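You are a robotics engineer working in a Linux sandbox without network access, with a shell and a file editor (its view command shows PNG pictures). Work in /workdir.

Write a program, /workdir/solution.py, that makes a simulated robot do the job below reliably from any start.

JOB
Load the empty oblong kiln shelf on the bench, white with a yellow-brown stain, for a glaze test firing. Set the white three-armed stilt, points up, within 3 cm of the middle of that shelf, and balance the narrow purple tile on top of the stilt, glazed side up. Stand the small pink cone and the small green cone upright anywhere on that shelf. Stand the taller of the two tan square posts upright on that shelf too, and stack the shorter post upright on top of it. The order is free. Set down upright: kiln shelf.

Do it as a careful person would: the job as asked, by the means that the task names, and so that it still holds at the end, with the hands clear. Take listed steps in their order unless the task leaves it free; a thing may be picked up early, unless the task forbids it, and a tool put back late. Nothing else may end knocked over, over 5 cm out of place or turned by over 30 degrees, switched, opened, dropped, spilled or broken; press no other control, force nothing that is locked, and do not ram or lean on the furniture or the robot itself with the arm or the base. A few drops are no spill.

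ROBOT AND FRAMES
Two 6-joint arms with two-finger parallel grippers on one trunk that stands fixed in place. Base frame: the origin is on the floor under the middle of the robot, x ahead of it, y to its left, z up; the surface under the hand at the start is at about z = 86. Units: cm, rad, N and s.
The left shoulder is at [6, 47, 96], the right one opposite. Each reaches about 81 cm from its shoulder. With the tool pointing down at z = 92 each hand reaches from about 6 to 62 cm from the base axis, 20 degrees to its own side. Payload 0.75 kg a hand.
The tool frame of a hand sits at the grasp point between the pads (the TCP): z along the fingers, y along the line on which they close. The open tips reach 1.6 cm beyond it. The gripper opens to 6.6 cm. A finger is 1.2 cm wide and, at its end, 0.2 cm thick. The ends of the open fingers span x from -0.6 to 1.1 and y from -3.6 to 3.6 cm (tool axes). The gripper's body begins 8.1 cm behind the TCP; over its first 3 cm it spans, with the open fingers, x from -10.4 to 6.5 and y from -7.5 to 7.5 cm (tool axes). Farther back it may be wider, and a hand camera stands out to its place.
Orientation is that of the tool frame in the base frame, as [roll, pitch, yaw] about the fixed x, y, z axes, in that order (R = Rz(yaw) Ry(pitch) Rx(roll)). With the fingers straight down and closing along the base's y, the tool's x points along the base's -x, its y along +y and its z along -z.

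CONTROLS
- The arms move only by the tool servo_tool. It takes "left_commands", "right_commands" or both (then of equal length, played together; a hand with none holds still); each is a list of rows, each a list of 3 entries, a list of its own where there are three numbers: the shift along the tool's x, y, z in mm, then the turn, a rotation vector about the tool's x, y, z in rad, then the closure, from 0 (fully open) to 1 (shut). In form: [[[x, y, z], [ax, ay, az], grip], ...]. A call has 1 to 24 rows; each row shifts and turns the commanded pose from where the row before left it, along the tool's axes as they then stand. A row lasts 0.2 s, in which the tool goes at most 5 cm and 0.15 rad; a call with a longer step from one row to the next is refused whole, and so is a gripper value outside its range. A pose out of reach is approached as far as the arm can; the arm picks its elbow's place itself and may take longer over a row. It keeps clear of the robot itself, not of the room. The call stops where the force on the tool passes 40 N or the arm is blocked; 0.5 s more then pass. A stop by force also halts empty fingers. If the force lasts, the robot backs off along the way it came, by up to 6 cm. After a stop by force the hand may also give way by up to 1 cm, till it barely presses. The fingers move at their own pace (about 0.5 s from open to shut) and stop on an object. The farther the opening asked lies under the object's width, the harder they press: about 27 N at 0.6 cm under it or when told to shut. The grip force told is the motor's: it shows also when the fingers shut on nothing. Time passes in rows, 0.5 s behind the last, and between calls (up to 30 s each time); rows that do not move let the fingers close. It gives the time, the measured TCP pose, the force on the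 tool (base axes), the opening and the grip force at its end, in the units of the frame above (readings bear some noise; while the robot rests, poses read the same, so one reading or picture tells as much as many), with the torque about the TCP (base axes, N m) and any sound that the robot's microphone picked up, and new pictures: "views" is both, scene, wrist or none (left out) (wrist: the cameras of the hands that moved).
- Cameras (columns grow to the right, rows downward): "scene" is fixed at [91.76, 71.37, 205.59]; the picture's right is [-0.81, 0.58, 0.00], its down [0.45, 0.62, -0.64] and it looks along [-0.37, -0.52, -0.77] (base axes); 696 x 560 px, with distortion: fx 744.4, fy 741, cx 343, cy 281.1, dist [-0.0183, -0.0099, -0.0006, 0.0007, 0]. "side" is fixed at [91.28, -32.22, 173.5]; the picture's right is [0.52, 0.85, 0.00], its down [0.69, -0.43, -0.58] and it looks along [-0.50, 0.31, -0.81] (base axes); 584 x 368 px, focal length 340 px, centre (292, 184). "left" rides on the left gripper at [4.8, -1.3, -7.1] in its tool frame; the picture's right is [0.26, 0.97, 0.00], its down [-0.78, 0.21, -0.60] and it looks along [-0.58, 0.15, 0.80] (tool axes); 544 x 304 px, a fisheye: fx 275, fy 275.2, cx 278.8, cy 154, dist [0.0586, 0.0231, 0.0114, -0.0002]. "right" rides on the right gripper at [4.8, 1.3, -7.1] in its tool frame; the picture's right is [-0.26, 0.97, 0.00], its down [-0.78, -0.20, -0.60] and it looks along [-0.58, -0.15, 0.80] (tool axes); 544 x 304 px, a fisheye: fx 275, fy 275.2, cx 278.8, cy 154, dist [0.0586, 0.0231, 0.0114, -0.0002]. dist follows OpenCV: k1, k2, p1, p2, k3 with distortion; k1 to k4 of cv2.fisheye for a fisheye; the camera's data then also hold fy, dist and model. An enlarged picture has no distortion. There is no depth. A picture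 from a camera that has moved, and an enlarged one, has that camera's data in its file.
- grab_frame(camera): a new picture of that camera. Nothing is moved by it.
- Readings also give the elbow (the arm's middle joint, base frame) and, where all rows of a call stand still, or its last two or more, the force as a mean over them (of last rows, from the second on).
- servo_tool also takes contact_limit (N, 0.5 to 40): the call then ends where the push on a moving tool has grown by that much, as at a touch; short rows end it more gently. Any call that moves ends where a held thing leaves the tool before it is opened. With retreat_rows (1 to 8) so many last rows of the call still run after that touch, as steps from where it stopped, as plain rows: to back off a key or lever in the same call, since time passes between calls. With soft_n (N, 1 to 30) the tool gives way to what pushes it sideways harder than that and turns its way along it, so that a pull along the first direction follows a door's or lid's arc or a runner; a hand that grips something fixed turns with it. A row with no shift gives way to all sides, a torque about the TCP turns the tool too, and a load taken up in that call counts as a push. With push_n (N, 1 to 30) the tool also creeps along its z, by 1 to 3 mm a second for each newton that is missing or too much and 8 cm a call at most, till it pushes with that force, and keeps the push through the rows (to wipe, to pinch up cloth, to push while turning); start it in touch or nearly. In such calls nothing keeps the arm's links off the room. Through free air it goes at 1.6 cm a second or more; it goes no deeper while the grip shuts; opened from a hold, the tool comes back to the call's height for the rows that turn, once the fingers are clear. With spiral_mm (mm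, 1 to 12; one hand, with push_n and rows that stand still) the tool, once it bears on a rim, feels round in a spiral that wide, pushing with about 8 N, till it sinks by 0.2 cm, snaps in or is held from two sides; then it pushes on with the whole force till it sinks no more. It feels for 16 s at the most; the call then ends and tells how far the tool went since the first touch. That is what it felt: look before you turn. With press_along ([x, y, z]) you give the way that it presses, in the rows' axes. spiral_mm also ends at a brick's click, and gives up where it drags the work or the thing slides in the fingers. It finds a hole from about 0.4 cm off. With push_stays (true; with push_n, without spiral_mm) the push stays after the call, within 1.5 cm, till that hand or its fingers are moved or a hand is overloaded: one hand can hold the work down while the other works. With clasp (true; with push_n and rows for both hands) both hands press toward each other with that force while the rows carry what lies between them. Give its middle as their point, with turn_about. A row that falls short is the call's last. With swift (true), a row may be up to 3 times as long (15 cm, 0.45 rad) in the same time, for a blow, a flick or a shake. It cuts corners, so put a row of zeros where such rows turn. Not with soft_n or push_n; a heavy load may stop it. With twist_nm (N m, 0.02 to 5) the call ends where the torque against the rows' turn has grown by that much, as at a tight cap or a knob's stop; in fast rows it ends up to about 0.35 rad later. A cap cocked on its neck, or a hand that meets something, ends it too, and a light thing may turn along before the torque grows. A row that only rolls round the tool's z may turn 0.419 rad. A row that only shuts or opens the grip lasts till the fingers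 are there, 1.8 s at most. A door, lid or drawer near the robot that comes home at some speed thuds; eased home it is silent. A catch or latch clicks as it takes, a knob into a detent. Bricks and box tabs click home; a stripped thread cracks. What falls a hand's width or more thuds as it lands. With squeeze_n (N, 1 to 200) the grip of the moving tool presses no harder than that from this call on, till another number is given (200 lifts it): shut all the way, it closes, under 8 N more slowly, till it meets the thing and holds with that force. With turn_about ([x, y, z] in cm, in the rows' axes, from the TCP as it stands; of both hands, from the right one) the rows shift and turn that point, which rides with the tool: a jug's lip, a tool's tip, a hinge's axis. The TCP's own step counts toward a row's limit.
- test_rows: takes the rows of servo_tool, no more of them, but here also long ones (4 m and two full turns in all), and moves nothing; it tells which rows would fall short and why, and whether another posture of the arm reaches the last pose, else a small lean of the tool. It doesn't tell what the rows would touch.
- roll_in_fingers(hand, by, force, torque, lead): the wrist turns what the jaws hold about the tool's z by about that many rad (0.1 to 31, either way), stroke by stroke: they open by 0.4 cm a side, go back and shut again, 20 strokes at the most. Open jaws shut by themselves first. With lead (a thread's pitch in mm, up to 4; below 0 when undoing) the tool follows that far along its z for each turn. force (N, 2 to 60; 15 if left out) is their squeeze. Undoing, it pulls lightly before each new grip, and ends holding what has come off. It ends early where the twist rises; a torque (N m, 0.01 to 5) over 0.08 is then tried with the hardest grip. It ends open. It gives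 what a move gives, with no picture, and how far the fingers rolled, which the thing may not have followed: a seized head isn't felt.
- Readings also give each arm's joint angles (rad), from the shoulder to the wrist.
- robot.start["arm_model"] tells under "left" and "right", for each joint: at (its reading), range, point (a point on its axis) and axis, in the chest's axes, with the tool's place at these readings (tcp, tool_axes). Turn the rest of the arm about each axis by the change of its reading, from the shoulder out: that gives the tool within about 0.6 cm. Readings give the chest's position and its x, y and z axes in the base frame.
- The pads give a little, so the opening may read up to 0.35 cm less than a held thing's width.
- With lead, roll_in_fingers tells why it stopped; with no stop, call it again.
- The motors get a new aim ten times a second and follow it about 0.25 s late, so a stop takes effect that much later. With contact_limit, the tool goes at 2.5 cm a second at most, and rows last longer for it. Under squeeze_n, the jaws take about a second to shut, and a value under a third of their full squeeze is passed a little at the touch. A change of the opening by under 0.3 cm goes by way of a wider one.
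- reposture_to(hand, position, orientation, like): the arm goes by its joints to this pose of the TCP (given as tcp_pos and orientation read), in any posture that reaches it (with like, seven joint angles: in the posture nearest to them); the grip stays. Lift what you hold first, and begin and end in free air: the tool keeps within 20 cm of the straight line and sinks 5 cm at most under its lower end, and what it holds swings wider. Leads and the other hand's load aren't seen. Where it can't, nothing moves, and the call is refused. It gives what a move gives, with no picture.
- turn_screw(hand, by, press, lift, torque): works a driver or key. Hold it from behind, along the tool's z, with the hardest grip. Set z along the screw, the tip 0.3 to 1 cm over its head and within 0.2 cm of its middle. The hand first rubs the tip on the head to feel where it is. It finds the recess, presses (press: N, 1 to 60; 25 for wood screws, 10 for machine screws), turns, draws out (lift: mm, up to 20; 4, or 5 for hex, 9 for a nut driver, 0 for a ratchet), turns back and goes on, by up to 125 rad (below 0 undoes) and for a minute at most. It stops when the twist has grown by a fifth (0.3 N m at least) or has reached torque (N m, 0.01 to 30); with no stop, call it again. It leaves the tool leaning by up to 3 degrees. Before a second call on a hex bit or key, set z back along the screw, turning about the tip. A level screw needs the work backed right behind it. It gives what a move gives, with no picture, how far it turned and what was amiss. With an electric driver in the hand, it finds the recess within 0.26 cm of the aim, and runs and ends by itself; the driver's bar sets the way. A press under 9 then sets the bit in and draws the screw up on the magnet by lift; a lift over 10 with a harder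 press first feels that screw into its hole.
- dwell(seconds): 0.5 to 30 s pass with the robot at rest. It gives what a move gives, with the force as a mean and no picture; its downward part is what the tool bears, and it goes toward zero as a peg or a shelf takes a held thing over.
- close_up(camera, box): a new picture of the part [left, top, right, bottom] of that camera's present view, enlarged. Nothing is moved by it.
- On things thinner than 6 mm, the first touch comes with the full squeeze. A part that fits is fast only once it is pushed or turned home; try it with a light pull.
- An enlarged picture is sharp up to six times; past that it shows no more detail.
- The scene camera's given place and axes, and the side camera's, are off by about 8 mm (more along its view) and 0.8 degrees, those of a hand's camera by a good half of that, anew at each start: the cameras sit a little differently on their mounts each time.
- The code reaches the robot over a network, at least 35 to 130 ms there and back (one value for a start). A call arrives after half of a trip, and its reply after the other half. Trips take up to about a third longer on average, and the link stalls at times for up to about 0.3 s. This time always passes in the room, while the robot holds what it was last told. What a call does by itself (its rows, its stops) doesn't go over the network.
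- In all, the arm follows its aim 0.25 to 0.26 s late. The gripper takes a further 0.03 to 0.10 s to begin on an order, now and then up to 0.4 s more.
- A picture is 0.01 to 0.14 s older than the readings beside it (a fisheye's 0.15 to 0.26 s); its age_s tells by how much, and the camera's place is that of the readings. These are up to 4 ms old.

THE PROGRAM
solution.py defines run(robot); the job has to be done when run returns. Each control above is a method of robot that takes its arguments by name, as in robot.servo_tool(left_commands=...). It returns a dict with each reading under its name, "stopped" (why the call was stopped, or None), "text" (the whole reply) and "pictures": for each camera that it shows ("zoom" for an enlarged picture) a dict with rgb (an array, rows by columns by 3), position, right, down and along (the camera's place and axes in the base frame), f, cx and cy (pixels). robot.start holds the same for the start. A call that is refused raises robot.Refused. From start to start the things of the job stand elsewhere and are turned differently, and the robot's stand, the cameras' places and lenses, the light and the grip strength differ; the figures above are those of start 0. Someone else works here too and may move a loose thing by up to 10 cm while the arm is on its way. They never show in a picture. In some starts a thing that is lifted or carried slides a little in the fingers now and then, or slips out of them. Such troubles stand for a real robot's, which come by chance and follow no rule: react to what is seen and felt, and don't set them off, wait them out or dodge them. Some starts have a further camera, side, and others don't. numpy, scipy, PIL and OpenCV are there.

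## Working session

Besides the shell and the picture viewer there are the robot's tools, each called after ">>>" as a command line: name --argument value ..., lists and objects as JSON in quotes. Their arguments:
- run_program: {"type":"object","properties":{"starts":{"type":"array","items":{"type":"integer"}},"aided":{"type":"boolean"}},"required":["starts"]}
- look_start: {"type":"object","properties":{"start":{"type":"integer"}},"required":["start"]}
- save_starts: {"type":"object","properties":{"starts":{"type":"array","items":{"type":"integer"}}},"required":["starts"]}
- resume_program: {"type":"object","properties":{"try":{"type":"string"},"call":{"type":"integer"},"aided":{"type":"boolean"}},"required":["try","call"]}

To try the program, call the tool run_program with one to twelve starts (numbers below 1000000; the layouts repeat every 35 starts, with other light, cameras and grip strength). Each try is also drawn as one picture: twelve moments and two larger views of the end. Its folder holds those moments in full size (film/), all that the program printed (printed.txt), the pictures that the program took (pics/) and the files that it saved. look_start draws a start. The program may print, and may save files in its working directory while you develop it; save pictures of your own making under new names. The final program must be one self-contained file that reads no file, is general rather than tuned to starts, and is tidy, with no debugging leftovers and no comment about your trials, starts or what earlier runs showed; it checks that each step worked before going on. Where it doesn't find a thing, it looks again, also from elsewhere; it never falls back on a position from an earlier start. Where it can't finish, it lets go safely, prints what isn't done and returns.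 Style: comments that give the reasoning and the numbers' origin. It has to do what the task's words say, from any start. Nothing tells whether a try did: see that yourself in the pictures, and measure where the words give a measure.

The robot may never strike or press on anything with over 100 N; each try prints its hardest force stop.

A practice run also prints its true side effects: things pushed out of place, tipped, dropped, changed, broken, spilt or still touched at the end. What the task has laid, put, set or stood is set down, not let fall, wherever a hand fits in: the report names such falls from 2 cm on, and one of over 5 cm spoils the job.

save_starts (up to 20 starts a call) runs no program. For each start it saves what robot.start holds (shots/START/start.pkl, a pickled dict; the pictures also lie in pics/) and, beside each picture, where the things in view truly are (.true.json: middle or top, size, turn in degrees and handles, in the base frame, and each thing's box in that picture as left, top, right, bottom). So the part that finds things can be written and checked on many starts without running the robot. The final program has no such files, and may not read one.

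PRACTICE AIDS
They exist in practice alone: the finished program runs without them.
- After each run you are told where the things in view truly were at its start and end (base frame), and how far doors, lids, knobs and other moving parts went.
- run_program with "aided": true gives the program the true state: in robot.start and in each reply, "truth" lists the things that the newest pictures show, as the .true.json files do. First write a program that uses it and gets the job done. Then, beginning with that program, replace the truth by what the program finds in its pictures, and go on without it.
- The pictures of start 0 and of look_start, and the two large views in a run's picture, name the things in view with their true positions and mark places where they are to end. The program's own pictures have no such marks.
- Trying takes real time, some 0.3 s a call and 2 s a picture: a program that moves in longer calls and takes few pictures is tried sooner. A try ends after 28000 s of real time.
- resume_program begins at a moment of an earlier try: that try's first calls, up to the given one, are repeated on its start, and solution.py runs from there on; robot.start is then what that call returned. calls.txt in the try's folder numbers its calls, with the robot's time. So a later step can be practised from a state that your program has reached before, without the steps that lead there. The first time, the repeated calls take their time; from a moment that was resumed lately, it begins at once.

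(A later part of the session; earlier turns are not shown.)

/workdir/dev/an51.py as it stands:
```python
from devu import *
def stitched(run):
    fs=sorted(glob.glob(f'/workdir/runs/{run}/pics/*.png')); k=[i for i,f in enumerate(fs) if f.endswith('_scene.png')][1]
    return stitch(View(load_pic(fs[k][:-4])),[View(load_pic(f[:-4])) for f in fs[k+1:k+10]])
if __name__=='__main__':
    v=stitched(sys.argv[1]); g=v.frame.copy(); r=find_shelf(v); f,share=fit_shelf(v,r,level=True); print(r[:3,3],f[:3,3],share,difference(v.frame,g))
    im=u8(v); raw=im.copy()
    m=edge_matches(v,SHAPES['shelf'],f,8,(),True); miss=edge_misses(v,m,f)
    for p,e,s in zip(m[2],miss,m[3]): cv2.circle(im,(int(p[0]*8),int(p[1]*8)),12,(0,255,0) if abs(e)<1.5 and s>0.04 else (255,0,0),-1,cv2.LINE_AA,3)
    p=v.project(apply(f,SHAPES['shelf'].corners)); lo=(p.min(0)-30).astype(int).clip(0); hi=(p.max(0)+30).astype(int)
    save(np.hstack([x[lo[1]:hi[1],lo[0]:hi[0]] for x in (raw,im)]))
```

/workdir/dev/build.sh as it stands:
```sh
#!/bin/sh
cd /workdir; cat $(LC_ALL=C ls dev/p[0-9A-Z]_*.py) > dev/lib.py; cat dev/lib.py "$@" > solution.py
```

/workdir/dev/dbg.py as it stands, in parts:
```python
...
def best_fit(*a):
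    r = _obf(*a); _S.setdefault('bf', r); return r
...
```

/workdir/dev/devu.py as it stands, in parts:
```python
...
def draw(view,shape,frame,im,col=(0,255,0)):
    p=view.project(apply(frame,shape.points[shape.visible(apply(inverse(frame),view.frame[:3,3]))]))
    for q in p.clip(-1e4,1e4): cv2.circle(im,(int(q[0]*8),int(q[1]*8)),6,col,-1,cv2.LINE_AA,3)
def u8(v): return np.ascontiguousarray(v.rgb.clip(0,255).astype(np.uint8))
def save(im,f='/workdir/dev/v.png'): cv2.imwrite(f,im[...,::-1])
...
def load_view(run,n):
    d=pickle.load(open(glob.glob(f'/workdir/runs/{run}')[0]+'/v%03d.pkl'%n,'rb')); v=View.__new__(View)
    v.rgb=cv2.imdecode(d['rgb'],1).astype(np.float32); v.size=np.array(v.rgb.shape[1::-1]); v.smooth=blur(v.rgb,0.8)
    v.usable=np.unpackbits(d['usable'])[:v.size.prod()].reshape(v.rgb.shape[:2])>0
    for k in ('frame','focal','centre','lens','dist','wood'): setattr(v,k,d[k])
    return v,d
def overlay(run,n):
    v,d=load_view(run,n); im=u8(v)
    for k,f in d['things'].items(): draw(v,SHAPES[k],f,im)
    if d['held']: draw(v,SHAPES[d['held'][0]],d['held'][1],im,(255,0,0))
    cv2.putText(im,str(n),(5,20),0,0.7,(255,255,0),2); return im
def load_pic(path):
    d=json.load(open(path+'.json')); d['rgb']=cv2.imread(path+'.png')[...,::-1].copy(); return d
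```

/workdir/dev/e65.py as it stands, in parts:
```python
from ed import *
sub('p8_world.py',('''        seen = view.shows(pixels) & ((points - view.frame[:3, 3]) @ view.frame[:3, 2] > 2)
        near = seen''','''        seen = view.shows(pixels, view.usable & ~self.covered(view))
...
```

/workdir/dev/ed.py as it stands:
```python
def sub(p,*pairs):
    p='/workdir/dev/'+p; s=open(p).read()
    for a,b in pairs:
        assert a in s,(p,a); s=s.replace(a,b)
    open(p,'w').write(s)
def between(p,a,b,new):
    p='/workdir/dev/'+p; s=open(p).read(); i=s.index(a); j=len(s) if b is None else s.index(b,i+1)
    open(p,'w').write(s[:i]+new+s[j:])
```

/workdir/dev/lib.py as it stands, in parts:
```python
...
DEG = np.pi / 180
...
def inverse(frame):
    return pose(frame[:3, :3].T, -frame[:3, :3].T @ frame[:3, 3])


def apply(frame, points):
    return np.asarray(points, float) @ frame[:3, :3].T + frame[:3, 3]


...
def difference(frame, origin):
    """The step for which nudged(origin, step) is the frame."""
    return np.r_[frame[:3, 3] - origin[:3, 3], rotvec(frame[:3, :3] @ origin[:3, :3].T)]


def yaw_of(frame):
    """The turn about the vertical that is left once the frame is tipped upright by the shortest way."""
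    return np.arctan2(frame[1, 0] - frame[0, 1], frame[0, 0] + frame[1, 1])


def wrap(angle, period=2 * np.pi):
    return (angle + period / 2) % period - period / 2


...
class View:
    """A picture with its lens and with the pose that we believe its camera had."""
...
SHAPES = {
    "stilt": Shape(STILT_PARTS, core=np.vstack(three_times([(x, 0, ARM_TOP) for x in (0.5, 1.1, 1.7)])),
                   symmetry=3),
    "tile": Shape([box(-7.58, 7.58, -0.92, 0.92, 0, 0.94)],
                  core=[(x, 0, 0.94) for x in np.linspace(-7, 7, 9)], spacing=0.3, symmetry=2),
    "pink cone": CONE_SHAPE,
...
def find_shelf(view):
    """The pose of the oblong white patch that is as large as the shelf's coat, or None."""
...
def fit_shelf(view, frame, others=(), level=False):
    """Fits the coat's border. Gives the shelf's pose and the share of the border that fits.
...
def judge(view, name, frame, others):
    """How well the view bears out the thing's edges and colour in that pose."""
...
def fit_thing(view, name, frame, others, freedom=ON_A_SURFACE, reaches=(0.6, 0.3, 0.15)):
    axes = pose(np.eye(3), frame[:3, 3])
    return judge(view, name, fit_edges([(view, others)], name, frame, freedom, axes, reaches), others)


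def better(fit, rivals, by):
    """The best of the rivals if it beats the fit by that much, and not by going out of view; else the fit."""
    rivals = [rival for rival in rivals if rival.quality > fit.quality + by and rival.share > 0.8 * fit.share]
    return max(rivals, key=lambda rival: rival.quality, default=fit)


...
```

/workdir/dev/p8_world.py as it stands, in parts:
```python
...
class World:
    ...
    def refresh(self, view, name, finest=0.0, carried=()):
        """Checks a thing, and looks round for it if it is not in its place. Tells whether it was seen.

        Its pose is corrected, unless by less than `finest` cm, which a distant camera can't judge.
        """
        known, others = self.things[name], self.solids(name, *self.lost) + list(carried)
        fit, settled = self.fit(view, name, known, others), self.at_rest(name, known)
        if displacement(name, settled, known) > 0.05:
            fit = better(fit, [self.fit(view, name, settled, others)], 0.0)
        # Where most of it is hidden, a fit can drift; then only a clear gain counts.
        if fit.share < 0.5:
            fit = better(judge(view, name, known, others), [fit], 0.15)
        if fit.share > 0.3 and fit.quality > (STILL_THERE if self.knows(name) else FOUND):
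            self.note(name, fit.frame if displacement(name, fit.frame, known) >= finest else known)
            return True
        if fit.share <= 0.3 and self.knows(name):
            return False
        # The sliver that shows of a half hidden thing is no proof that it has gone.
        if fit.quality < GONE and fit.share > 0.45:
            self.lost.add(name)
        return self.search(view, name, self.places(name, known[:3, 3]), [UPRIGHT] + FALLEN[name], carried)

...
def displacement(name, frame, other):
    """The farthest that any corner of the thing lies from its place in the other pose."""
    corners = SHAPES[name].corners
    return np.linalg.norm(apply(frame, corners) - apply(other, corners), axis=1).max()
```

>>> run_program --starts '[3331,3368,3405,3442,3479,3516,3553,3590,3627,3664,3701,3738]' --aided true

```text
start 3331: the program ran to its end; ended at 580 s after 300 calls; force stops 0; side effects: none; picture: runs/027_start3331/film.png
truly, at the start (base frame, cm): kiln stilt middle [34.8, 16.5, 87.2], turned -118.0 degrees; half kiln shelf top [70.8, 11.4, 88.2], turned -108.0 degrees; liner tile middle [32.5, 3.7, 86.5], turned -27.0 degrees; firing cone middle [26.3, -6.1, 87.1], turned 173.0 degrees; guard cone middle [42.3, -24.8, 87.1], turned -150.0 degrees; kiln post middle [38.4, 24.6, 91.1], turned -82.0 degrees; short kiln post middle [31.9, 37.6, 88.5], turned 137.0 degrees; firing cone tip middle [26.2, -6.1, 89.5], turned to 0.0 degrees (shut 0.0, open 95.0); guard cone tip middle [42.3, -24.8, 89.5], turned to 0.0 degrees (shut 0.0, open 95.0)
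truly, at the end (base frame, cm): kiln stilt middle [69.5, 11.8, 89.4], turned 165.0 degrees; half kiln shelf top [70.8, 11.4, 88.2], turned -108.0 degrees; liner tile middle [70.5, 12.1, 89.9], turned -45.0 degrees; firing cone middle [56.1, -5.7, 89.3], turned 44.0 degrees; guard cone middle [64.3, -8.5, 89.3], turned -30.0 degrees; kiln post middle [67.9, 30.8, 93.3], turned -16.0 degrees; short kiln post middle [67.9, 30.8, 100.9], turned -106.0 degrees
truly, parts that move: firing cone tip turns from 0 (shut) to 95 (open) degrees: 0 at the start, 0 to 0 on the way, 0 at the end; guard cone tip turns from 0 (shut) to 95 (open) degrees: 0 at the start, 0 to 0 on the way, 0 at the end; kitchen scale tare button slides from 0 (shut) to 2 (open) mm: -0 at the start, -0 to -0 on the way, -0 at the end
The shelf is loaded.
sim 580 real 1041 cpu 155 calls 300 pics 94

start 3368: the program ran to its end; ended at 545 s after 295 calls; force stops 0; side effects: none; picture: runs/027_start3368/film.png
truly, at the start (base frame, cm): kiln stilt middle [34.7, 9.2, 87.2], turned 1.0 degrees; half kiln shelf top [58.9, 14.0, 88.2], turned -89.0 degrees; liner tile middle [30.1, -3.7, 86.5], turned 78.0 degrees; firing cone middle [29.9, -17.1, 87.1], turned -26.0 degrees; guard cone middle [34.9, -28.9, 87.1], turned -170.0 degrees; kiln post middle [40.6, 26.2, 91.1], turned -55.0 degrees; short kiln post middle [30.3, 35.4, 88.5], turned -14.0 degrees; firing cone tip middle [30.0, -17.2, 89.5], turned to 0.0 degrees (shut 0.0, open 95.0); guard cone tip middle [34.8, -28.9, 89.5], turned to 0.0 degrees (shut 0.0, open 95.0); half kiln shelf middle [58.9, 14.0, 87.1], turned -89.0 degrees
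truly, at the end (base frame, cm): kiln stilt middle [59.7, 14.1, 89.4], turned 15.0 degrees; half kiln shelf top [58.9, 14.0, 88.2], turned -90.0 degrees; liner tile middle [59.1, 13.6, 89.9], turned 165.0 degrees; firing cone middle [52.2, -5.4, 89.3], turned 44.0 degrees; guard cone middle [60.9, -6.9, 89.3], turned -31.0 degrees; kiln post middle [51.8, 31.4, 93.3], turned -16.0 degrees; short kiln post middle [51.8, 31.4, 100.9], turned -17.0 degrees
truly, parts that move: firing cone tip turns from 0 (shut) to 95 (open) degrees: 0 at the start, 0 to 0 on the way, 0 at the end; guard cone tip turns from 0 (shut) to 95 (open) degrees: 0 at the start, 0 to 0 on the way, 0 at the end
The shelf is loaded.
sim 545 real 996 cpu 152 calls 295 pics 97

start 3405: the program ran to its end; ended at 593 s after 306 calls; force stops 0; side effects: none; picture: runs/027_start3405/film.png
truly, at the start (base frame, cm): kiln stilt middle [29.4, 20.1, 87.2], turned 80.0 degrees; half kiln shelf top [63.2, 14.9, 88.2], turned 85.0 degrees; liner tile middle [34.4, 0.3, 86.5], turned -134.0 degrees; firing cone middle [24.4, -6.6, 87.1], turned 113.0 degrees; guard cone middle [30.6, -25.1, 87.1], turned 146.0 degrees; kiln post middle [41.7, 23.6, 91.1], turned -12.0 degrees; short kiln post middle [31.5, 40.9, 88.5], turned 15.0 degrees; firing cone tip middle [24.3, -6.5, 89.5], turned to 0.0 degrees (shut 0.0, open 95.0); guard cone tip middle [30.5, -25.1, 89.5], turned to 0.0 degrees (shut 0.0, open 95.0); half kiln shelf middle [63.2, 14.9, 87.1], turned 85.0 degrees
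truly, at the end (base frame, cm): kiln stilt middle [63.7, 14.9, 89.4], turned 14.0 degrees; half kiln shelf top [63.2, 14.9, 88.2], turned 85.0 degrees; liner tile middle [62.8, 14.2, 89.9], turned -15.0 degrees; firing cone middle [57.6, 32.8, 89.3], turned 164.0 degrees; guard cone middle [53.0, -5.2, 89.3], turned -136.0 degrees; kiln post middle [66.5, 35.7, 93.3], turned -16.0 degrees; short kiln post middle [66.3, 35.6, 100.9], turned -14.0 degrees
truly, parts that move: firing cone tip turns from 0 (shut) to 95 (open) degrees: 0 at the start, 0 to 0 on the way, 0 at the end; guard cone tip turns from 0 (shut) to 95 (open) degrees: 0 at the start, 0 to 0 on the way, 0 at the end
The shelf is loaded.
sim 593 real 1074 cpu 176 calls 306 pics 100

start 3442: the program ran to its end; ended at 533 s after 277 calls; force stops 0; side effects: none; picture: runs/027_start3442/film.png
truly, at the start (base frame, cm): kiln stilt middle [30.4, -6.0, 87.2], turned 75.0 degrees; half kiln shelf top [60.4, -12.2, 88.2], turned 86.0 degrees; liner tile middle [28.7, -16.8, 86.5], turned -161.0 degrees; firing cone middle [26.2, -26.9, 87.1], turned -93.0 degrees; guard cone middle [35.0, -23.4, 87.1], turned -3.0 degrees; kiln post middle [40.9, -3.3, 91.1], turned -123.0 degrees; short kiln post middle [26.9, 20.4, 88.5], turned -160.0 degrees; firing cone tip middle [26.2, -27.0, 89.5], turned to 0.0 degrees (shut 0.0, open 95.0); guard cone tip middle [35.1, -23.4, 89.5], turned to 0.0 degrees (shut 0.0, open 95.0); half kiln shelf middle [60.4, -12.2, 87.1], turned 86.0 degrees
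truly, at the end (base frame, cm): kiln stilt middle [60.6, -11.4, 89.4], turned 75.0 degrees; half kiln shelf top [60.4, -12.2, 88.2], turned 86.0 degrees; liner tile middle [60.9, -12.4, 89.9], turned -135.0 degrees; firing cone middle [52.1, -29.0, 89.3], turned -165.0 degrees; guard cone middle [64.3, -31.6, 89.3], turned 31.0 degrees; kiln post middle [53.2, 9.2, 93.3], turned -135.0 degrees; short kiln post middle [53.1, 9.1, 100.9], turned 134.0 degrees
truly, parts that move: firing cone tip turns from 0 (shut) to 95 (open) degrees: 0 at the start, 0 to 0 on the way, 0 at the end; guard cone tip turns from 0 (shut) to 95 (open) degrees: 0 at the start, 0 to 0 on the way, 0 at the end; kitchen scale tare button slides from 0 (shut) to 2 (open) mm: -0 at the start, -0 to -0 on the way, -0 at the end
The shelf is loaded.
sim 533 real 1018 cpu 155 calls 277 pics 94

start 3479: the program ran to its end; ended at 531 s after 271 calls; force stops 0; side effects: none; picture: runs/027_start3479/film.png
truly, at the start (base frame, cm): kiln stilt middle [32.0, 21.0, 87.2], turned 36.0 degrees; half kiln shelf top [55.2, 1.6, 88.2], turned -91.0 degrees; liner tile middle [36.6, 2.8, 86.5], turned 98.0 degrees; firing cone middle [29.6, -7.0, 87.1], turned -85.0 degrees; guard cone middle [34.2, -26.8, 87.1], turned -28.0 degrees; kiln post middle [26.5, 32.8, 91.1], turned -84.0 degrees; short kiln post middle [35.6, 34.5, 88.5], turned -148.0 degrees; firing cone tip middle [29.6, -7.1, 89.5], turned to 0.0 degrees (shut 0.0, open 95.0); guard cone tip middle [34.2, -26.9, 89.5], turned to 0.0 degrees (shut 0.0, open 95.0); half kiln shelf middle [55.2, 1.6, 87.1], turned -91.0 degrees
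truly, at the end (base frame, cm): kiln stilt middle [54.4, 1.6, 89.4], turned -120.0 degrees; half kiln shelf top [55.2, 1.6, 88.2], turned -91.0 degrees; liner tile middle [54.4, 1.6, 89.9], turned 150.0 degrees; firing cone middle [47.9, -15.6, 89.3], turned -151.0 degrees; guard cone middle [60.1, -17.6, 89.3], turned 31.0 degrees; kiln post middle [48.7, 20.8, 93.3], turned -120.0 degrees; short kiln post middle [48.8, 20.8, 100.9], turned -119.0 degrees
truly, parts that move: firing cone tip turns from 0 (shut) to 95 (open) degrees: 0 at the start, 0 to 0 on the way, 0 at the end; guard cone tip turns from 0 (shut) to 95 (open) degrees: 0 at the start, 0 to 0 on the way, 0 at the end
The shelf is loaded.
sim 530 real 941 cpu 131 calls 271 pics 90

start 3516: the program ran to its end; ended at 536 s after 291 calls; force stops 0; side effects: none; picture: runs/027_start3516/film.png
truly, at the start (base frame, cm): kiln stilt middle [38.9, -12.2, 87.2], turned -60.0 degrees; half kiln shelf top [71.5, -17.1, 88.2], turned -57.0 degrees; liner tile middle [35.7, -20.9, 86.5], turned -13.0 degrees; firing cone middle [41.6, -29.2, 87.1], turned 74.0 degrees; guard cone middle [37.2, -42.3, 87.1], turned 44.0 degrees; kiln post middle [42.5, -0.3, 91.1], turned -4.0 degrees; short kiln post middle [35.2, 22.3, 88.5], turned 67.0 degrees; firing cone tip middle [41.6, -29.1, 89.5], turned to 0.0 degrees (shut 0.0, open 95.0); guard cone tip middle [37.3, -42.2, 89.5], turned to 0.0 degrees (shut 0.0, open 95.0)
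truly, at the end (base frame, cm): kiln stilt middle [71.5, -17.6, 89.4], turned -13.0 degrees; half kiln shelf top [71.5, -17.1, 88.2], turned -57.0 degrees; liner tile middle [70.9, -16.9, 89.9], turned 18.0 degrees; firing cone middle [57.1, -7.6, 89.3], turned 136.0 degrees; guard cone middle [72.7, -34.9, 89.3], turned 14.0 degrees; kiln post middle [60.0, 0.5, 93.3], turned 45.0 degrees; short kiln post middle [60.0, 0.4, 100.9], turned -45.0 degrees
truly, parts that move: firing cone tip turns from 0 (shut) to 95 (open) degrees: 0 at the start, 0 to 0 on the way, 0 at the end; guard cone tip turns from 0 (shut) to 95 (open) degrees: 0 at the start, 0 to 0 on the way, 0 at the end
Looking again, as the tile has shifted in the fingers.
The shelf is loaded.
sim 535 real 982 cpu 129 calls 291 pics 98

start 3553: the program ran to its end; ended at 531 s after 290 calls; force stops 0; side effects: none; picture: runs/027_start3553/film.png
truly, at the start (base frame, cm): kiln stilt middle [35.6, 15.0, 87.2], turned 151.0 degrees; half kiln shelf top [59.2, 14.4, 88.2], turned -102.0 degrees; liner tile middle [33.8, -1.4, 86.5], turned -48.0 degrees; firing cone middle [29.4, -11.3, 87.1], turned -110.0 degrees; guard cone middle [46.4, -22.7, 87.1], turned -80.0 degrees; kiln post middle [31.5, 24.1, 91.1], turned 68.0 degrees; short kiln post middle [33.0, 32.4, 88.5], turned -134.0 degrees; firing cone tip middle [29.4, -11.4, 89.5], turned to 0.0 degrees (shut 0.0, open 95.0); guard cone tip middle [46.4, -22.8, 89.5], turned to 0.0 degrees (shut 0.0, open 95.0); half kiln shelf middle [59.2, 14.4, 87.1], turned -102.0 degrees
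truly, at the end (base frame, cm): kiln stilt middle [59.6, 14.8, 89.4], turned 45.0 degrees; half kiln shelf top [59.2, 14.4, 88.2], turned -103.0 degrees; liner tile middle [59.5, 14.7, 89.9], turned -45.0 degrees; firing cone middle [46.2, -4.1, 89.3], turned -135.0 degrees; guard cone middle [58.4, -4.9, 89.3], turned 31.0 degrees; kiln post middle [56.0, 32.9, 93.3], turned 75.0 degrees; short kiln post middle [56.2, 33.0, 100.9], turned -104.0 degrees
truly, parts that move: firing cone tip turns from 0 (shut) to 95 (open) degrees: 0 at the start, 0 to 0 on the way, 0 at the end; guard cone tip turns from 0 (shut) to 95 (open) degrees: 0 at the start, 0 to 0 on the way, 0 at the end
The shelf is loaded.
sim 531 real 987 cpu 142 calls 290 pics 93

start 3590: the program ran to its end; ended at 660 s after 333 calls; force stops 0; side effects: none; picture: runs/027_start3590/film.png
truly, at the start (base frame, cm): kiln stilt middle [37.1, -18.8, 87.2], turned 151.0 degrees; half kiln shelf top [67.9, -23.0, 88.2], turned 108.0 degrees; liner tile middle [37.3, -34.4, 86.5], turned 126.0 degrees; firing cone middle [27.0, -35.9, 87.1], turned -35.0 degrees; guard cone middle [35.1, -54.1, 87.1], turned -107.0 degrees; kiln post middle [27.2, -9.2, 91.1], turned 67.0 degrees; short kiln post middle [43.4, 12.1, 88.5], turned -84.0 degrees; firing cone tip middle [27.1, -35.9, 89.5], turned to 0.0 degrees (shut 0.0, open 95.0); guard cone tip middle [35.1, -54.2, 89.5], turned to 0.0 degrees (shut 0.0, open 95.0); kitchen scale tare button middle [54.4, 59.5, 87.9], slid to -0.0 (shut 0.0, open 0.2); square tile middle [57.0, 47.0, 86.5], turned -96.0 degrees
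truly, at the end (base frame, cm): kiln stilt middle [67.5, -23.3, 89.4], turned -149.0 degrees; half kiln shelf top [67.9, -23.0, 88.2], turned 108.0 degrees; liner tile middle [68.1, -22.4, 89.9], turned -179.0 degrees; firing cone middle [64.7, -40.6, 89.3], turned -89.0 degrees; guard cone middle [56.5, -10.2, 89.3], turned -150.0 degrees; kiln post middle [72.9, -37.9, 93.3], turned -90.0 degrees; short kiln post middle [73.0, -37.9, 100.9], turned -180.0 degrees
truly, parts that move: firing cone tip turns from 0 (shut) to 95 (open) degrees: 0 at the start, 0 to 0 on the way, 0 at the end; guard cone tip turns from 0 (shut) to 95 (open) degrees: 0 at the start, 0 to 0 on the way, 0 at the end; kitchen scale tare button slides from 0 (shut) to 2 (open) mm: -0 at the start, -0 to -0 on the way, -0 at the end; second kiln isolator lever turns from -40 (shut) to 40 (open) degrees: 40 at the start, 40 to 40 on the way, 40 at the end
Looking again, as the stilt is not where it was.
Looking again, as the tall post lies otherwise than it seemed.
The shelf is loaded.
sim 660 real 1170 cpu 178 calls 333 pics 106

start 3627: the program ran to its end; ended at 598 s after 319 calls; force stops 0; side effects: none; picture: runs/027_start3627/film.png
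truly, at the start (base frame, cm): kiln stilt middle [32.3, -2.0, 87.2], turned 87.0 degrees; half kiln shelf top [63.3, 13.5, 88.2], turned -100.0 degrees; liner tile middle [39.7, -6.5, 86.5], turned -102.0 degrees; firing cone middle [28.6, -9.4, 87.1], turned 175.0 degrees; guard cone middle [31.3, -19.8, 87.1], turned -74.0 degrees; kiln post middle [28.2, 11.5, 91.1], turned -84.0 degrees; short kiln post middle [37.3, 32.6, 88.5], turned -125.0 degrees; firing cone tip middle [28.5, -9.4, 89.5], turned to 0.0 degrees (shut 0.0, open 95.0); guard cone tip middle [31.3, -19.9, 89.5], turned to 0.0 degrees (shut 0.0, open 95.0); half kiln shelf middle [63.3, 13.5, 87.1], turned -100.0 degrees
truly, at the end (base frame, cm): kiln stilt middle [63.7, 14.0, 89.4], turned 45.0 degrees; half kiln shelf top [63.3, 13.5, 88.2], turned -100.0 degrees; liner tile middle [63.6, 14.2, 89.9], turned -44.0 degrees; firing cone middle [53.2, -4.1, 89.3], turned -135.0 degrees; guard cone middle [61.5, -7.4, 89.3], turned 59.0 degrees; kiln post middle [59.6, 33.6, 93.3], turned -16.0 degrees; short kiln post middle [59.5, 33.7, 100.9], turned -106.0 degrees; kitchen scale tare button middle [54.4, 74.5, 87.9], slid to -0.0 (shut 0.0, open 0.2)
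truly, parts that move: firing cone tip turns from 0 (shut) to 95 (open) degrees: 0 at the start, 0 to 0 on the way, 0 at the end; guard cone tip turns from 0 (shut) to 95 (open) degrees: 0 at the start, 0 to 0 on the way, 0 at the end; kitchen scale tare button slides from 0 (shut) to 2 (open) mm: -0 at the start, -0 to -0 on the way, -0 at the end
Looking again, as the stilt is not where it was.
The shelf is loaded.
sim 598 real 1052 cpu 152 calls 319 pics 106

start 3664: the program ran to its end; ended at 541 s after 281 calls; force stops 0; side effects: none; picture: runs/027_start3664/film.png
truly, at the start (base frame, cm): kiln stilt middle [28.4, 6.5, 87.2], turned 73.0 degrees; half kiln shelf top [60.6, 10.9, 88.2], turned 100.0 degrees; liner tile middle [34.9, -8.5, 86.5], turned -177.0 degrees; firing cone middle [29.6, -2.2, 87.1], turned -74.0 degrees; guard cone middle [25.1, -28.0, 87.1], turned 85.0 degrees; kiln post middle [25.1, 22.9, 91.1], turned 176.0 degrees; short kiln post middle [34.5, 40.0, 88.5], turned -93.0 degrees; firing cone tip middle [29.6, -2.3, 89.5], turned to 0.0 degrees (shut 0.0, open 95.0); guard cone tip middle [25.1, -27.9, 89.5], turned to 0.0 degrees (shut 0.0, open 95.0); half kiln shelf middle [60.6, 10.9, 87.1], turned 100.0 degrees
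truly, at the end (base frame, cm): kiln stilt middle [61.3, 11.1, 89.4], turned 30.0 degrees; half kiln shelf top [60.6, 10.9, 88.2], turned 100.0 degrees; liner tile middle [61.2, 11.2, 89.9], turned 120.0 degrees; firing cone middle [50.8, 27.0, 89.3], turned -31.0 degrees; guard cone middle [55.4, -11.1, 89.3], turned 45.0 degrees; kiln post middle [59.2, 30.0, 93.3], turned -104.0 degrees; short kiln post middle [59.3, 29.9, 100.9], turned -104.0 degrees; kitchen scale tare button middle [54.4, 79.5, 87.9], slid to -0.0 (shut 0.0, open 0.2)
truly, parts that move: firing cone tip turns from 0 (shut) to 95 (open) degrees: 0 at the start, 0 to 0 on the way, 0 at the end; guard cone tip turns from 0 (shut) to 95 (open) degrees: 0 at the start, 0 to 0 on the way, 0 at the end; kitchen scale tare button slides from 0 (shut) to 2 (open) mm: -0 at the start, -0 to -0 on the way, -0 at the end
The shelf is loaded.
sim 541 real 989 cpu 147 calls 281 pics 93

start 3701: the program ran to its end; ended at 513 s after 281 calls; force stops 0; side effects: none; picture: runs/027_start3701/film.png
truly, at the start (base frame, cm): kiln stilt middle [26.7, -4.5, 87.2], turned -26.0 degrees; half kiln shelf top [57.2, -6.3, 88.2], turned -76.0 degrees; liner tile middle [36.1, -12.9, 86.5], turned 87.0 degrees; firing cone middle [27.9, -19.2, 87.1], turned 29.0 degrees; guard cone middle [32.8, -35.2, 87.1], turned 15.0 degrees; kiln post middle [33.8, 9.0, 91.1], turned 15.0 degrees; short kiln post middle [31.7, 26.9, 88.5], turned -56.0 degrees; firing cone tip middle [27.9, -19.1, 89.5], turned to 0.0 degrees (shut 0.0, open 95.0); guard cone tip middle [32.9, -35.2, 89.5], turned to 0.0 degrees (shut 0.0, open 95.0); half kiln shelf middle [57.2, -6.3, 87.1], turned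 -76.0 degrees
truly, at the end (base frame, cm): kiln stilt middle [57.5, -7.1, 89.4], turned -30.0 degrees; half kiln shelf top [57.2, -6.3, 88.2], turned -76.0 degrees; liner tile middle [57.6, -7.1, 89.9], turned 59.0 degrees; firing cone middle [54.9, -26.6, 89.3], turned 30.0 degrees; guard cone middle [51.7, -20.4, 89.3], turned -29.0 degrees; kiln post middle [45.7, 10.7, 93.3], turned 45.0 degrees; short kiln post middle [45.7, 10.6, 100.9], turned -45.0 degrees; kitchen scale tare button middle [54.4, 69.5, 87.9], slid to -0.0 (shut 0.0, open 0.2)
truly, parts that move: firing cone tip turns from 0 (shut) to 95 (open) degrees: 0 at the start, 0 to 0 on the way, 0 at the end; guard cone tip turns from 0 (shut) to 95 (open) degrees: 0 at the start, 0 to 0 on the way, 0 at the end; kitchen scale tare button slides from 0 (shut) to 2 (open) mm: -0 at the start, -0 to -0 on the way, -0 at the end
The shelf is loaded.
sim 513 real 979 cpu 142 calls 281 pics 92

start 3738: the program ran to its end; ended at 545 s after 296 calls; force stops 0; side effects: none; picture: runs/027_start3738/film.png
truly, at the start (base frame, cm): kiln stilt middle [26.4, -6.6, 87.2], turned -170.0 degrees; half kiln shelf top [63.7, -22.6, 88.2], turned -92.0 degrees; liner tile middle [30.4, -21.3, 86.5], turned -22.0 degrees; firing cone middle [31.6, -37.8, 87.1], turned -170.0 degrees; guard cone middle [44.5, -46.4, 87.1], turned -152.0 degrees; kiln post middle [40.4, 13.2, 91.1], turned -163.0 degrees; short kiln post middle [32.4, 15.3, 88.5], turned 178.0 degrees; firing cone tip middle [31.5, -37.8, 89.5], turned to 0.0 degrees (shut 0.0, open 95.0); guard cone tip middle [44.4, -46.5, 89.5], turned to 0.0 degrees (shut 0.0, open 95.0); half kiln shelf middle [63.7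, -22.6, 87.1], turned -92.0 degrees
truly, at the end (base frame, cm): kiln stilt middle [63.3, -22.6, 89.4], turned -179.0 degrees; half kiln shelf top [63.7, -22.6, 88.2], turned -92.0 degrees; liner tile middle [64.1, -23.1, 89.9], turned 30.0 degrees; firing cone middle [56.1, -39.9, 89.3], turned 180.0 degrees; guard cone middle [70.1, -42.2, 89.3], turned -90.0 degrees; kiln post middle [55.7, -1.3, 93.3], turned 135.0 degrees; short kiln post middle [55.8, -1.0, 100.9], turned 135.0 degrees
truly, parts that move: firing cone tip turns from 0 (shut) to 95 (open) degrees: 0 at the start, 0 to 0 on the way, 0 at the end; guard cone tip turns from 0 (shut) to 95 (open) degrees: 0 at the start, 0 to 0 on the way, 0 at the end; second kiln isolator lever turns from -40 (shut) to 40 (open) degrees: 40 at the start, 40 to 40 on the way, 40 at the end
Looking again, as the stilt is not where it was.
The shelf is loaded.
sim 544 real 1003 cpu 144 calls 296 pics 94
```

```bash
cd /workdir; cp dev/p*.py keep/; for s in 3516 3590; do echo == $s; grep -B9 -A6 'TROUBLE the t' runs/027_start$s/log.txt | grep -v 'gap [0-9.]* ->' | cut -c1-170; done
```

```text
== 3516
 182.5   scene v023 c95 [ 31.36 -18.92  88.67]
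 182.5    in hand 0.99/0.37 1.00/0.83 u 0.74/0.36 0.99/0.80 n4 [-0.03  0.08 -0.07] [-0.58 -0.46  0.23] gap 1.75 (36.13 -19.96 88.31 y167)
 182.5  replan tile 3.4 1s right False -> (71.24 -16.13 89.37 y-164) lean 41 at [4.88 0.03 0.4 ] c95
 188.5       TRUTH tile [ 47.7 -19.6  90.4] y-3.0 t5 foot 89.2
 188.5   follow right 11.0 miss [0.11 0.05 0.1 ] q [ 0.9   0.21  1.96 -0.93  0.74  1.56]
 189.3   look right v024 c98 was off [ 0.01  0.01 -0.01] [ 0.03  0.11 -0.02] deg sd 0.01 
 189.3   scene v025 c99 [ 43.35 -18.46  90.82]
 189.3    in hand 0.97/0.34 1.00/0.82 u 0.30/0.36 0.46/0.83 n56 [ 0.07 -0.03  0.05] [-0.38  5.08  1.  ] gap 1.75 (48.16 -18.73 89.92 y177 t5.2)
 189.3    check pink cone True q0.95 s0.76 [0.02 0.02 0.  ] [-0.    0.   -1.06] 
 189.3 TROUBLE the tile has shifted in the fingers c99
 194.2       TRUTH tile [ 47.8 -19.5  90.6] y-3.0 t5 foot 89.5
 195.1   look right v026 c102 was off [-0.   -0.03 -0.01] [-0.   -0.   -0.01] deg sd 0.01 
 195.1   scene v027 c103 [ 43.44 -18.4   91.04]
 195.1    in hand 0.95/0.34 1.00/0.82 u 0.95/0.34 1.00/0.82 n4 [0. 0. 0.] [0. 0. 0.] gap 1.75 (48.25 -18.67 90.15 y177 t5.0)
 195.1    check pink cone True q0.97 s0.74 [-0.  0.  0.] [ 0.   -0.   -0.22] 
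 195.1  replan tile 3.5 0s right False -> (71.24 -16.13 89.37 y-164) lean 46 at [ 4.87 -0.    0.48] c103
== 3590
 410.1   scene v062 c221
 410.1 PLAN tall post 6.5 11s right (24.12 -8.14 86.00 y67) -> (69.83 -37.17 88.20 y75) lean 50 at [0.   0.   6.15] c221
 433.1   look right v063 c227 was off [-0.16  0.11 -0.11] [ 0.02 -0.17  0.04] deg sd 0.02 
 433.1    check tall post True q0.91 s0.79 [ 0.08 -0.03  0.  ] [-0.   -0.   -0.62] 
 433.1   move right [21.43 -6.94 98.65] first None miss [0.17 0.03 0.08] 0.8 deg calls 0 lead [-0.  0.  0.  0. -0. -0.]
 437.6   move right [23.5  -7.86 93.78] first [0.07 0.16 0.01] miss [0.07 0.16 0.01] 0.5 deg calls 1 lead [-0.  0.  0.  0. -0. -0.]
 438.4   look right v064 c230 was off [ 0.03  0.01 -0.02] [ 0.02  0.01 -0.04] deg sd 0.02 
 438.4    check tall post True q0.72 s0.70 [-0.65  0.98  0.  ] [ 0.    0.   21.63] 
 438.4 TROUBLE the tall post lies otherwise than it seemed c230
 444.2   move right [ 20.53  -6.71 100.76] first [0.02 0.   0.09] miss [0.02 0.   0.09] 0.3 deg calls 1 lead [-0.  0.  0.  0. -0. -0.]
 458.8   scene v065 c236
 458.8   scene v066 c237 [23.55 -7.19 88.  ]
 458.8    search tall post (24.12 -8.14 86.00 y67) 0.3s
 458.8    check tall post True q0.47 s1.00 [ 0.57 -0.94 -0.  ] [ -0.     0.   -21.25] 
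 458.8 PLAN tall post 6.3 5s right (24.12 -8.14 86.00 y67) -> (69.83 -37.17 88.20 y-90) lean 46 at [0.   0.   6.15] c237
```

```bash
cd /workdir/dev; OMP_NUM_THREADS=1 python - <<'E'
from devu import *
v,d=load_view('027_start3590',64); k=d['things']['tall post']; others=[(SHAPES[a],f) for a,f in d['things'].items() if a!='tall post']
print(judge(v,'tall post',k,others)[1:]); ims=[overlay('027_start3590',64)]
for r in ((0.6,0.3,0.15),(0.3,0.15)):
    f=fit_thing(v,'tall post',k,others,reaches=r); print(f[1:],difference(f.frame,k)); im=u8(v); draw(v,SHAPES['tall post'],f.frame,im); ims.append(im)
save(np.hstack(ims))
E
```

```text
(0.8824599503580668, 0.7804878048780488)
(0.7210293283272102, 0.6962962962962963) [-0.65  0.98  0.    0.    0.    0.38]
(0.6982685147377549, 0.6222222222222222) [-1.13  1.44  0.   -0.    0.    0.51]
```

View /workdir/dev/v.png

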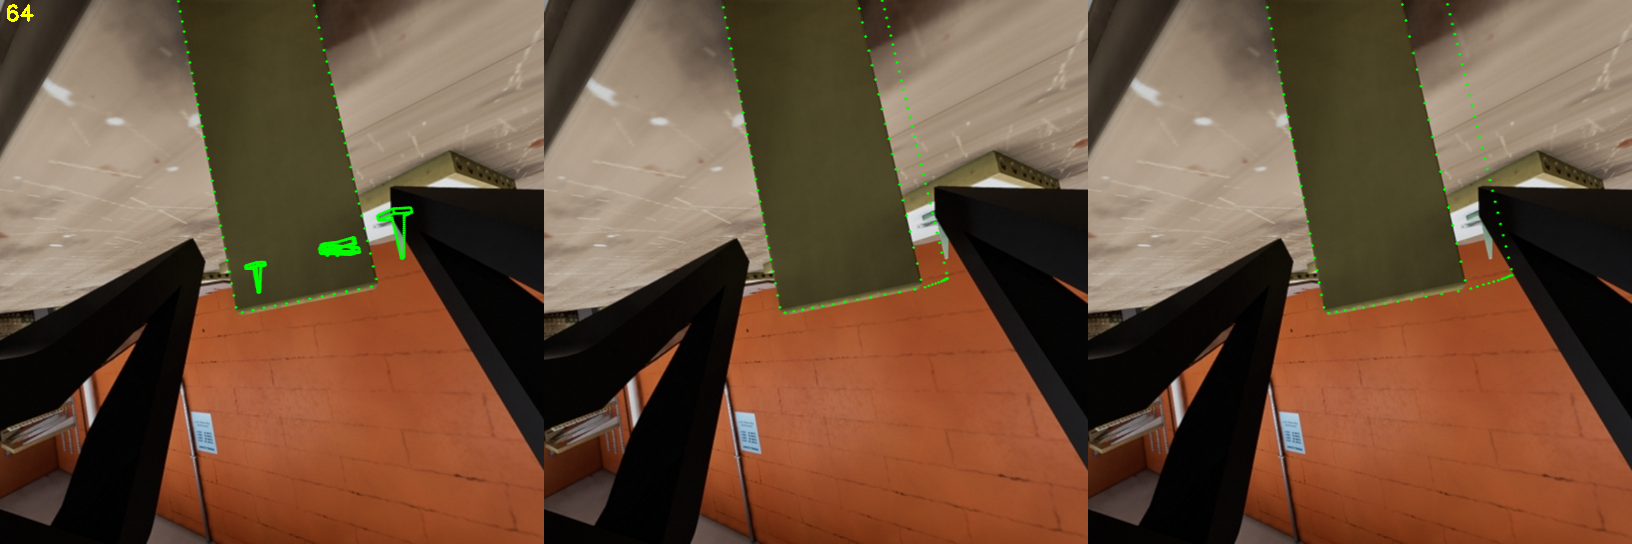

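```bash
cd /workdir/dev; cat > e66.py <<'E'
from ed import *
sub('p8_world.py',('''        # Where most of it is hidden, a fit can drift; then only a clear gain counts.
        if fit.share < 0.5:
            fit = better(judge(view, name, known, others), [fit], 0.15)
''','''        # On few edges a fit can drift. It must be no worse than before, and clearly better if most is hidden.
        fit = better(judge(view, name, known, others), [fit], 0.15 if fit.share < 0.5 else -0.04)
'''))
E
python e66.py; sh build.sh dev/dbg.py; cat > an57.py <<'E'
# effect of the keep-known rule on logged hand views
from devu import *
import os
for run in sorted(glob.glob('/workdir/runs/027_*'))[int(sys.argv[1])::2]:
    run=os.path.basename(run)
    for f in sorted(glob.glob(f'/workdir/runs/{run}/v*.pkl')):
        n=int(f[-7:-4]); v,d=load_view(run,n)
        if d['tag']!='look': continue
        for name,k in d['things'].items():
            if np.linalg.norm((k-v.frame)[:2,3])>16: continue
            others=[(SHAPES[a],g) for a,g in d['things'].items() if a!=name]+([(SHAPES[d['held'][0]],d['held'][1])] if d['held'] else [])
            a=judge(v,name,k,others); b=best_fit(v,name,k,others); c=better(a,[b],0.15 if b.share<0.5 else -0.04)
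            dd=displacement(name,b.frame,k)
            if c is a and max(a.share,b.share)>0.3 and dd>0.25: print(run,n,name,'kept %.2f/%.2f  fit %.2f/%.2f moved %.2f'%(*a[1:],*b[1:],dd),flush=True)
E
(OMP_NUM_THREADS=1 timeout 560 python an57.py 0 > o1.txt 2>&1 &  OMP_NUM_THREADS=1 timeout 560 python an57.py 1 > o2.txt 2>&1; wait); cat o1.txt o2.txt
```

```text
027_start3405 31 stilt kept 0.78/0.35  fit 0.82/0.33 moved 0.35
027_start3627 40 stilt kept 0.83/0.30  fit 0.89/0.31 moved 0.26
027_start3701 29 stilt kept 0.85/0.30  fit 0.88/0.31 moved 0.34
027_start3590 11 tile kept 0.91/0.41  fit 0.95/0.40 moved 2.16
027_start3590 64 tall post kept 0.88/0.78  fit 0.72/0.70 moved 2.23
```

```bash
cd /workdir/dev; cat > an58.py <<'E'
from an51 import *
import os
for run in sorted(glob.glob('/workdir/runs/027_*'))[int(sys.argv[1])::2]:
    run=os.path.basename(run); v=stitched(run); g=v.frame.copy(); f,_=fit_shelf(v,find_shelf(v),level=True); true=v.frame.copy()
    fs=sorted(glob.glob(f'/workdir/runs/{run}/pics/*.png')); k=[i for i,x in enumerate(fs) if x.endswith('_scene.png')][1]; out=[]
    for p in fs[k+10:k+16]:
        h=View(load_pic(p[:-4])); r=find_shelf(h)
        if r is None: out.append('none'); continue
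        e=apply(inverse(f),r[:3,3]); v.frame=g; f2,sh=fit_shelf(v,r,level=True)
        out.append('(%.0f %.0f %.0f: %.2f %.1f)'%(e[0],e[1],wrap(yaw_of(r)-yaw_of(f),np.pi)/DEG,sh,np.linalg.norm((f2-f)[:2,3])))
    print(run,*out,flush=True)
E
(OMP_NUM_THREADS=1 timeout 560 python an58.py 0 > o1.txt 2>&1 &  OMP_NUM_THREADS=1 timeout 560 python an58.py 1 > o2.txt 2>&1; wait); cat o1.txt o2.txt
```

```text
027_start3331 (1 -0 -6: 1.00 0.0) (4 -3 -9: 1.00 0.0) (1 -0 -6: 1.00 0.0) (1 -3 3: 1.00 0.0) (2 -12 -3: 0.25 10.7) (-1 -0 0: 1.00 0.0)
027_start3405 (0 0 -5: 1.00 0.0) (-1 -1 -8: 1.00 0.0) (1 -0 -2: 1.00 0.0) (-2 -0 -2: 1.00 0.0) none (-0 0 -2: 1.00 0.0)
027_start3479 (-3 -4 4: 1.00 0.0) (-0 -2 1: 1.00 0.0) none (-1 2 4: 1.00 0.0) (-1 -0 4: 1.00 0.0) none
027_start3553 (-1 5 -0: 0.26 8.5) (1 2 -0: 1.00 0.0) (1 2 3: 1.00 0.0) (-2 4 6: 1.00 0.0) none none
027_start3627 (-2 -3 -8: 1.00 0.0) (6 -14 -14: 0.08 15.2) (-3 -4 -11: 1.00 0.0) (0 -2 -5: 1.00 0.0) none (0 -1 4: 1.00 0.0)
027_start3701 (-3 1 4: 1.00 0.0) (3 3 7: 1.00 0.0) none (-0 2 -2: 1.00 0.0) (1 1 -5: 1.00 0.0) none
027_start3368 (-1 -0 -1: 1.00 0.0) (1 -5 2: 1.00 0.0) (1 0 -1: 1.00 0.0) (-2 4 5: 1.00 0.0) none none
027_start3442 (3 4 -2: 1.00 0.0) (2 1 1: 1.00 0.0) none (2 -2 -2: 1.00 0.0) (4 -1 4: 1.00 0.0) (3 -3 4: 1.00 0.0)
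027_start3516 (3 0 3: 1.00 0.0) none (0 -0 3: 1.00 0.0) none (-6 -6 3: 0.08 8.3) (-0 0 3: 1.00 0.0)
027_start3590 (-4 -1 -0: 0.81 6.2) none (1 -2 -0: 1.00 0.0) (0 -4 3: 1.00 0.0) (1 -7 9: 1.00 0.0) (-1 -4 6: 1.00 0.0)
027_start3664 (0 0 -1: 1.00 0.0) (-0 -1 -1: 1.00 0.0) (0 -1 -4: 1.00 0.0) (-1 -2 -1: 1.00 0.0) none (-1 -1 -1: 1.00 0.0)
027_start3738 (3 -1 5: 1.00 0.0) none (2 -1 5: 1.00 0.0) (-0 1 5: 1.00 0.0) (-0 -1 5: 1.00 0.0) none
```

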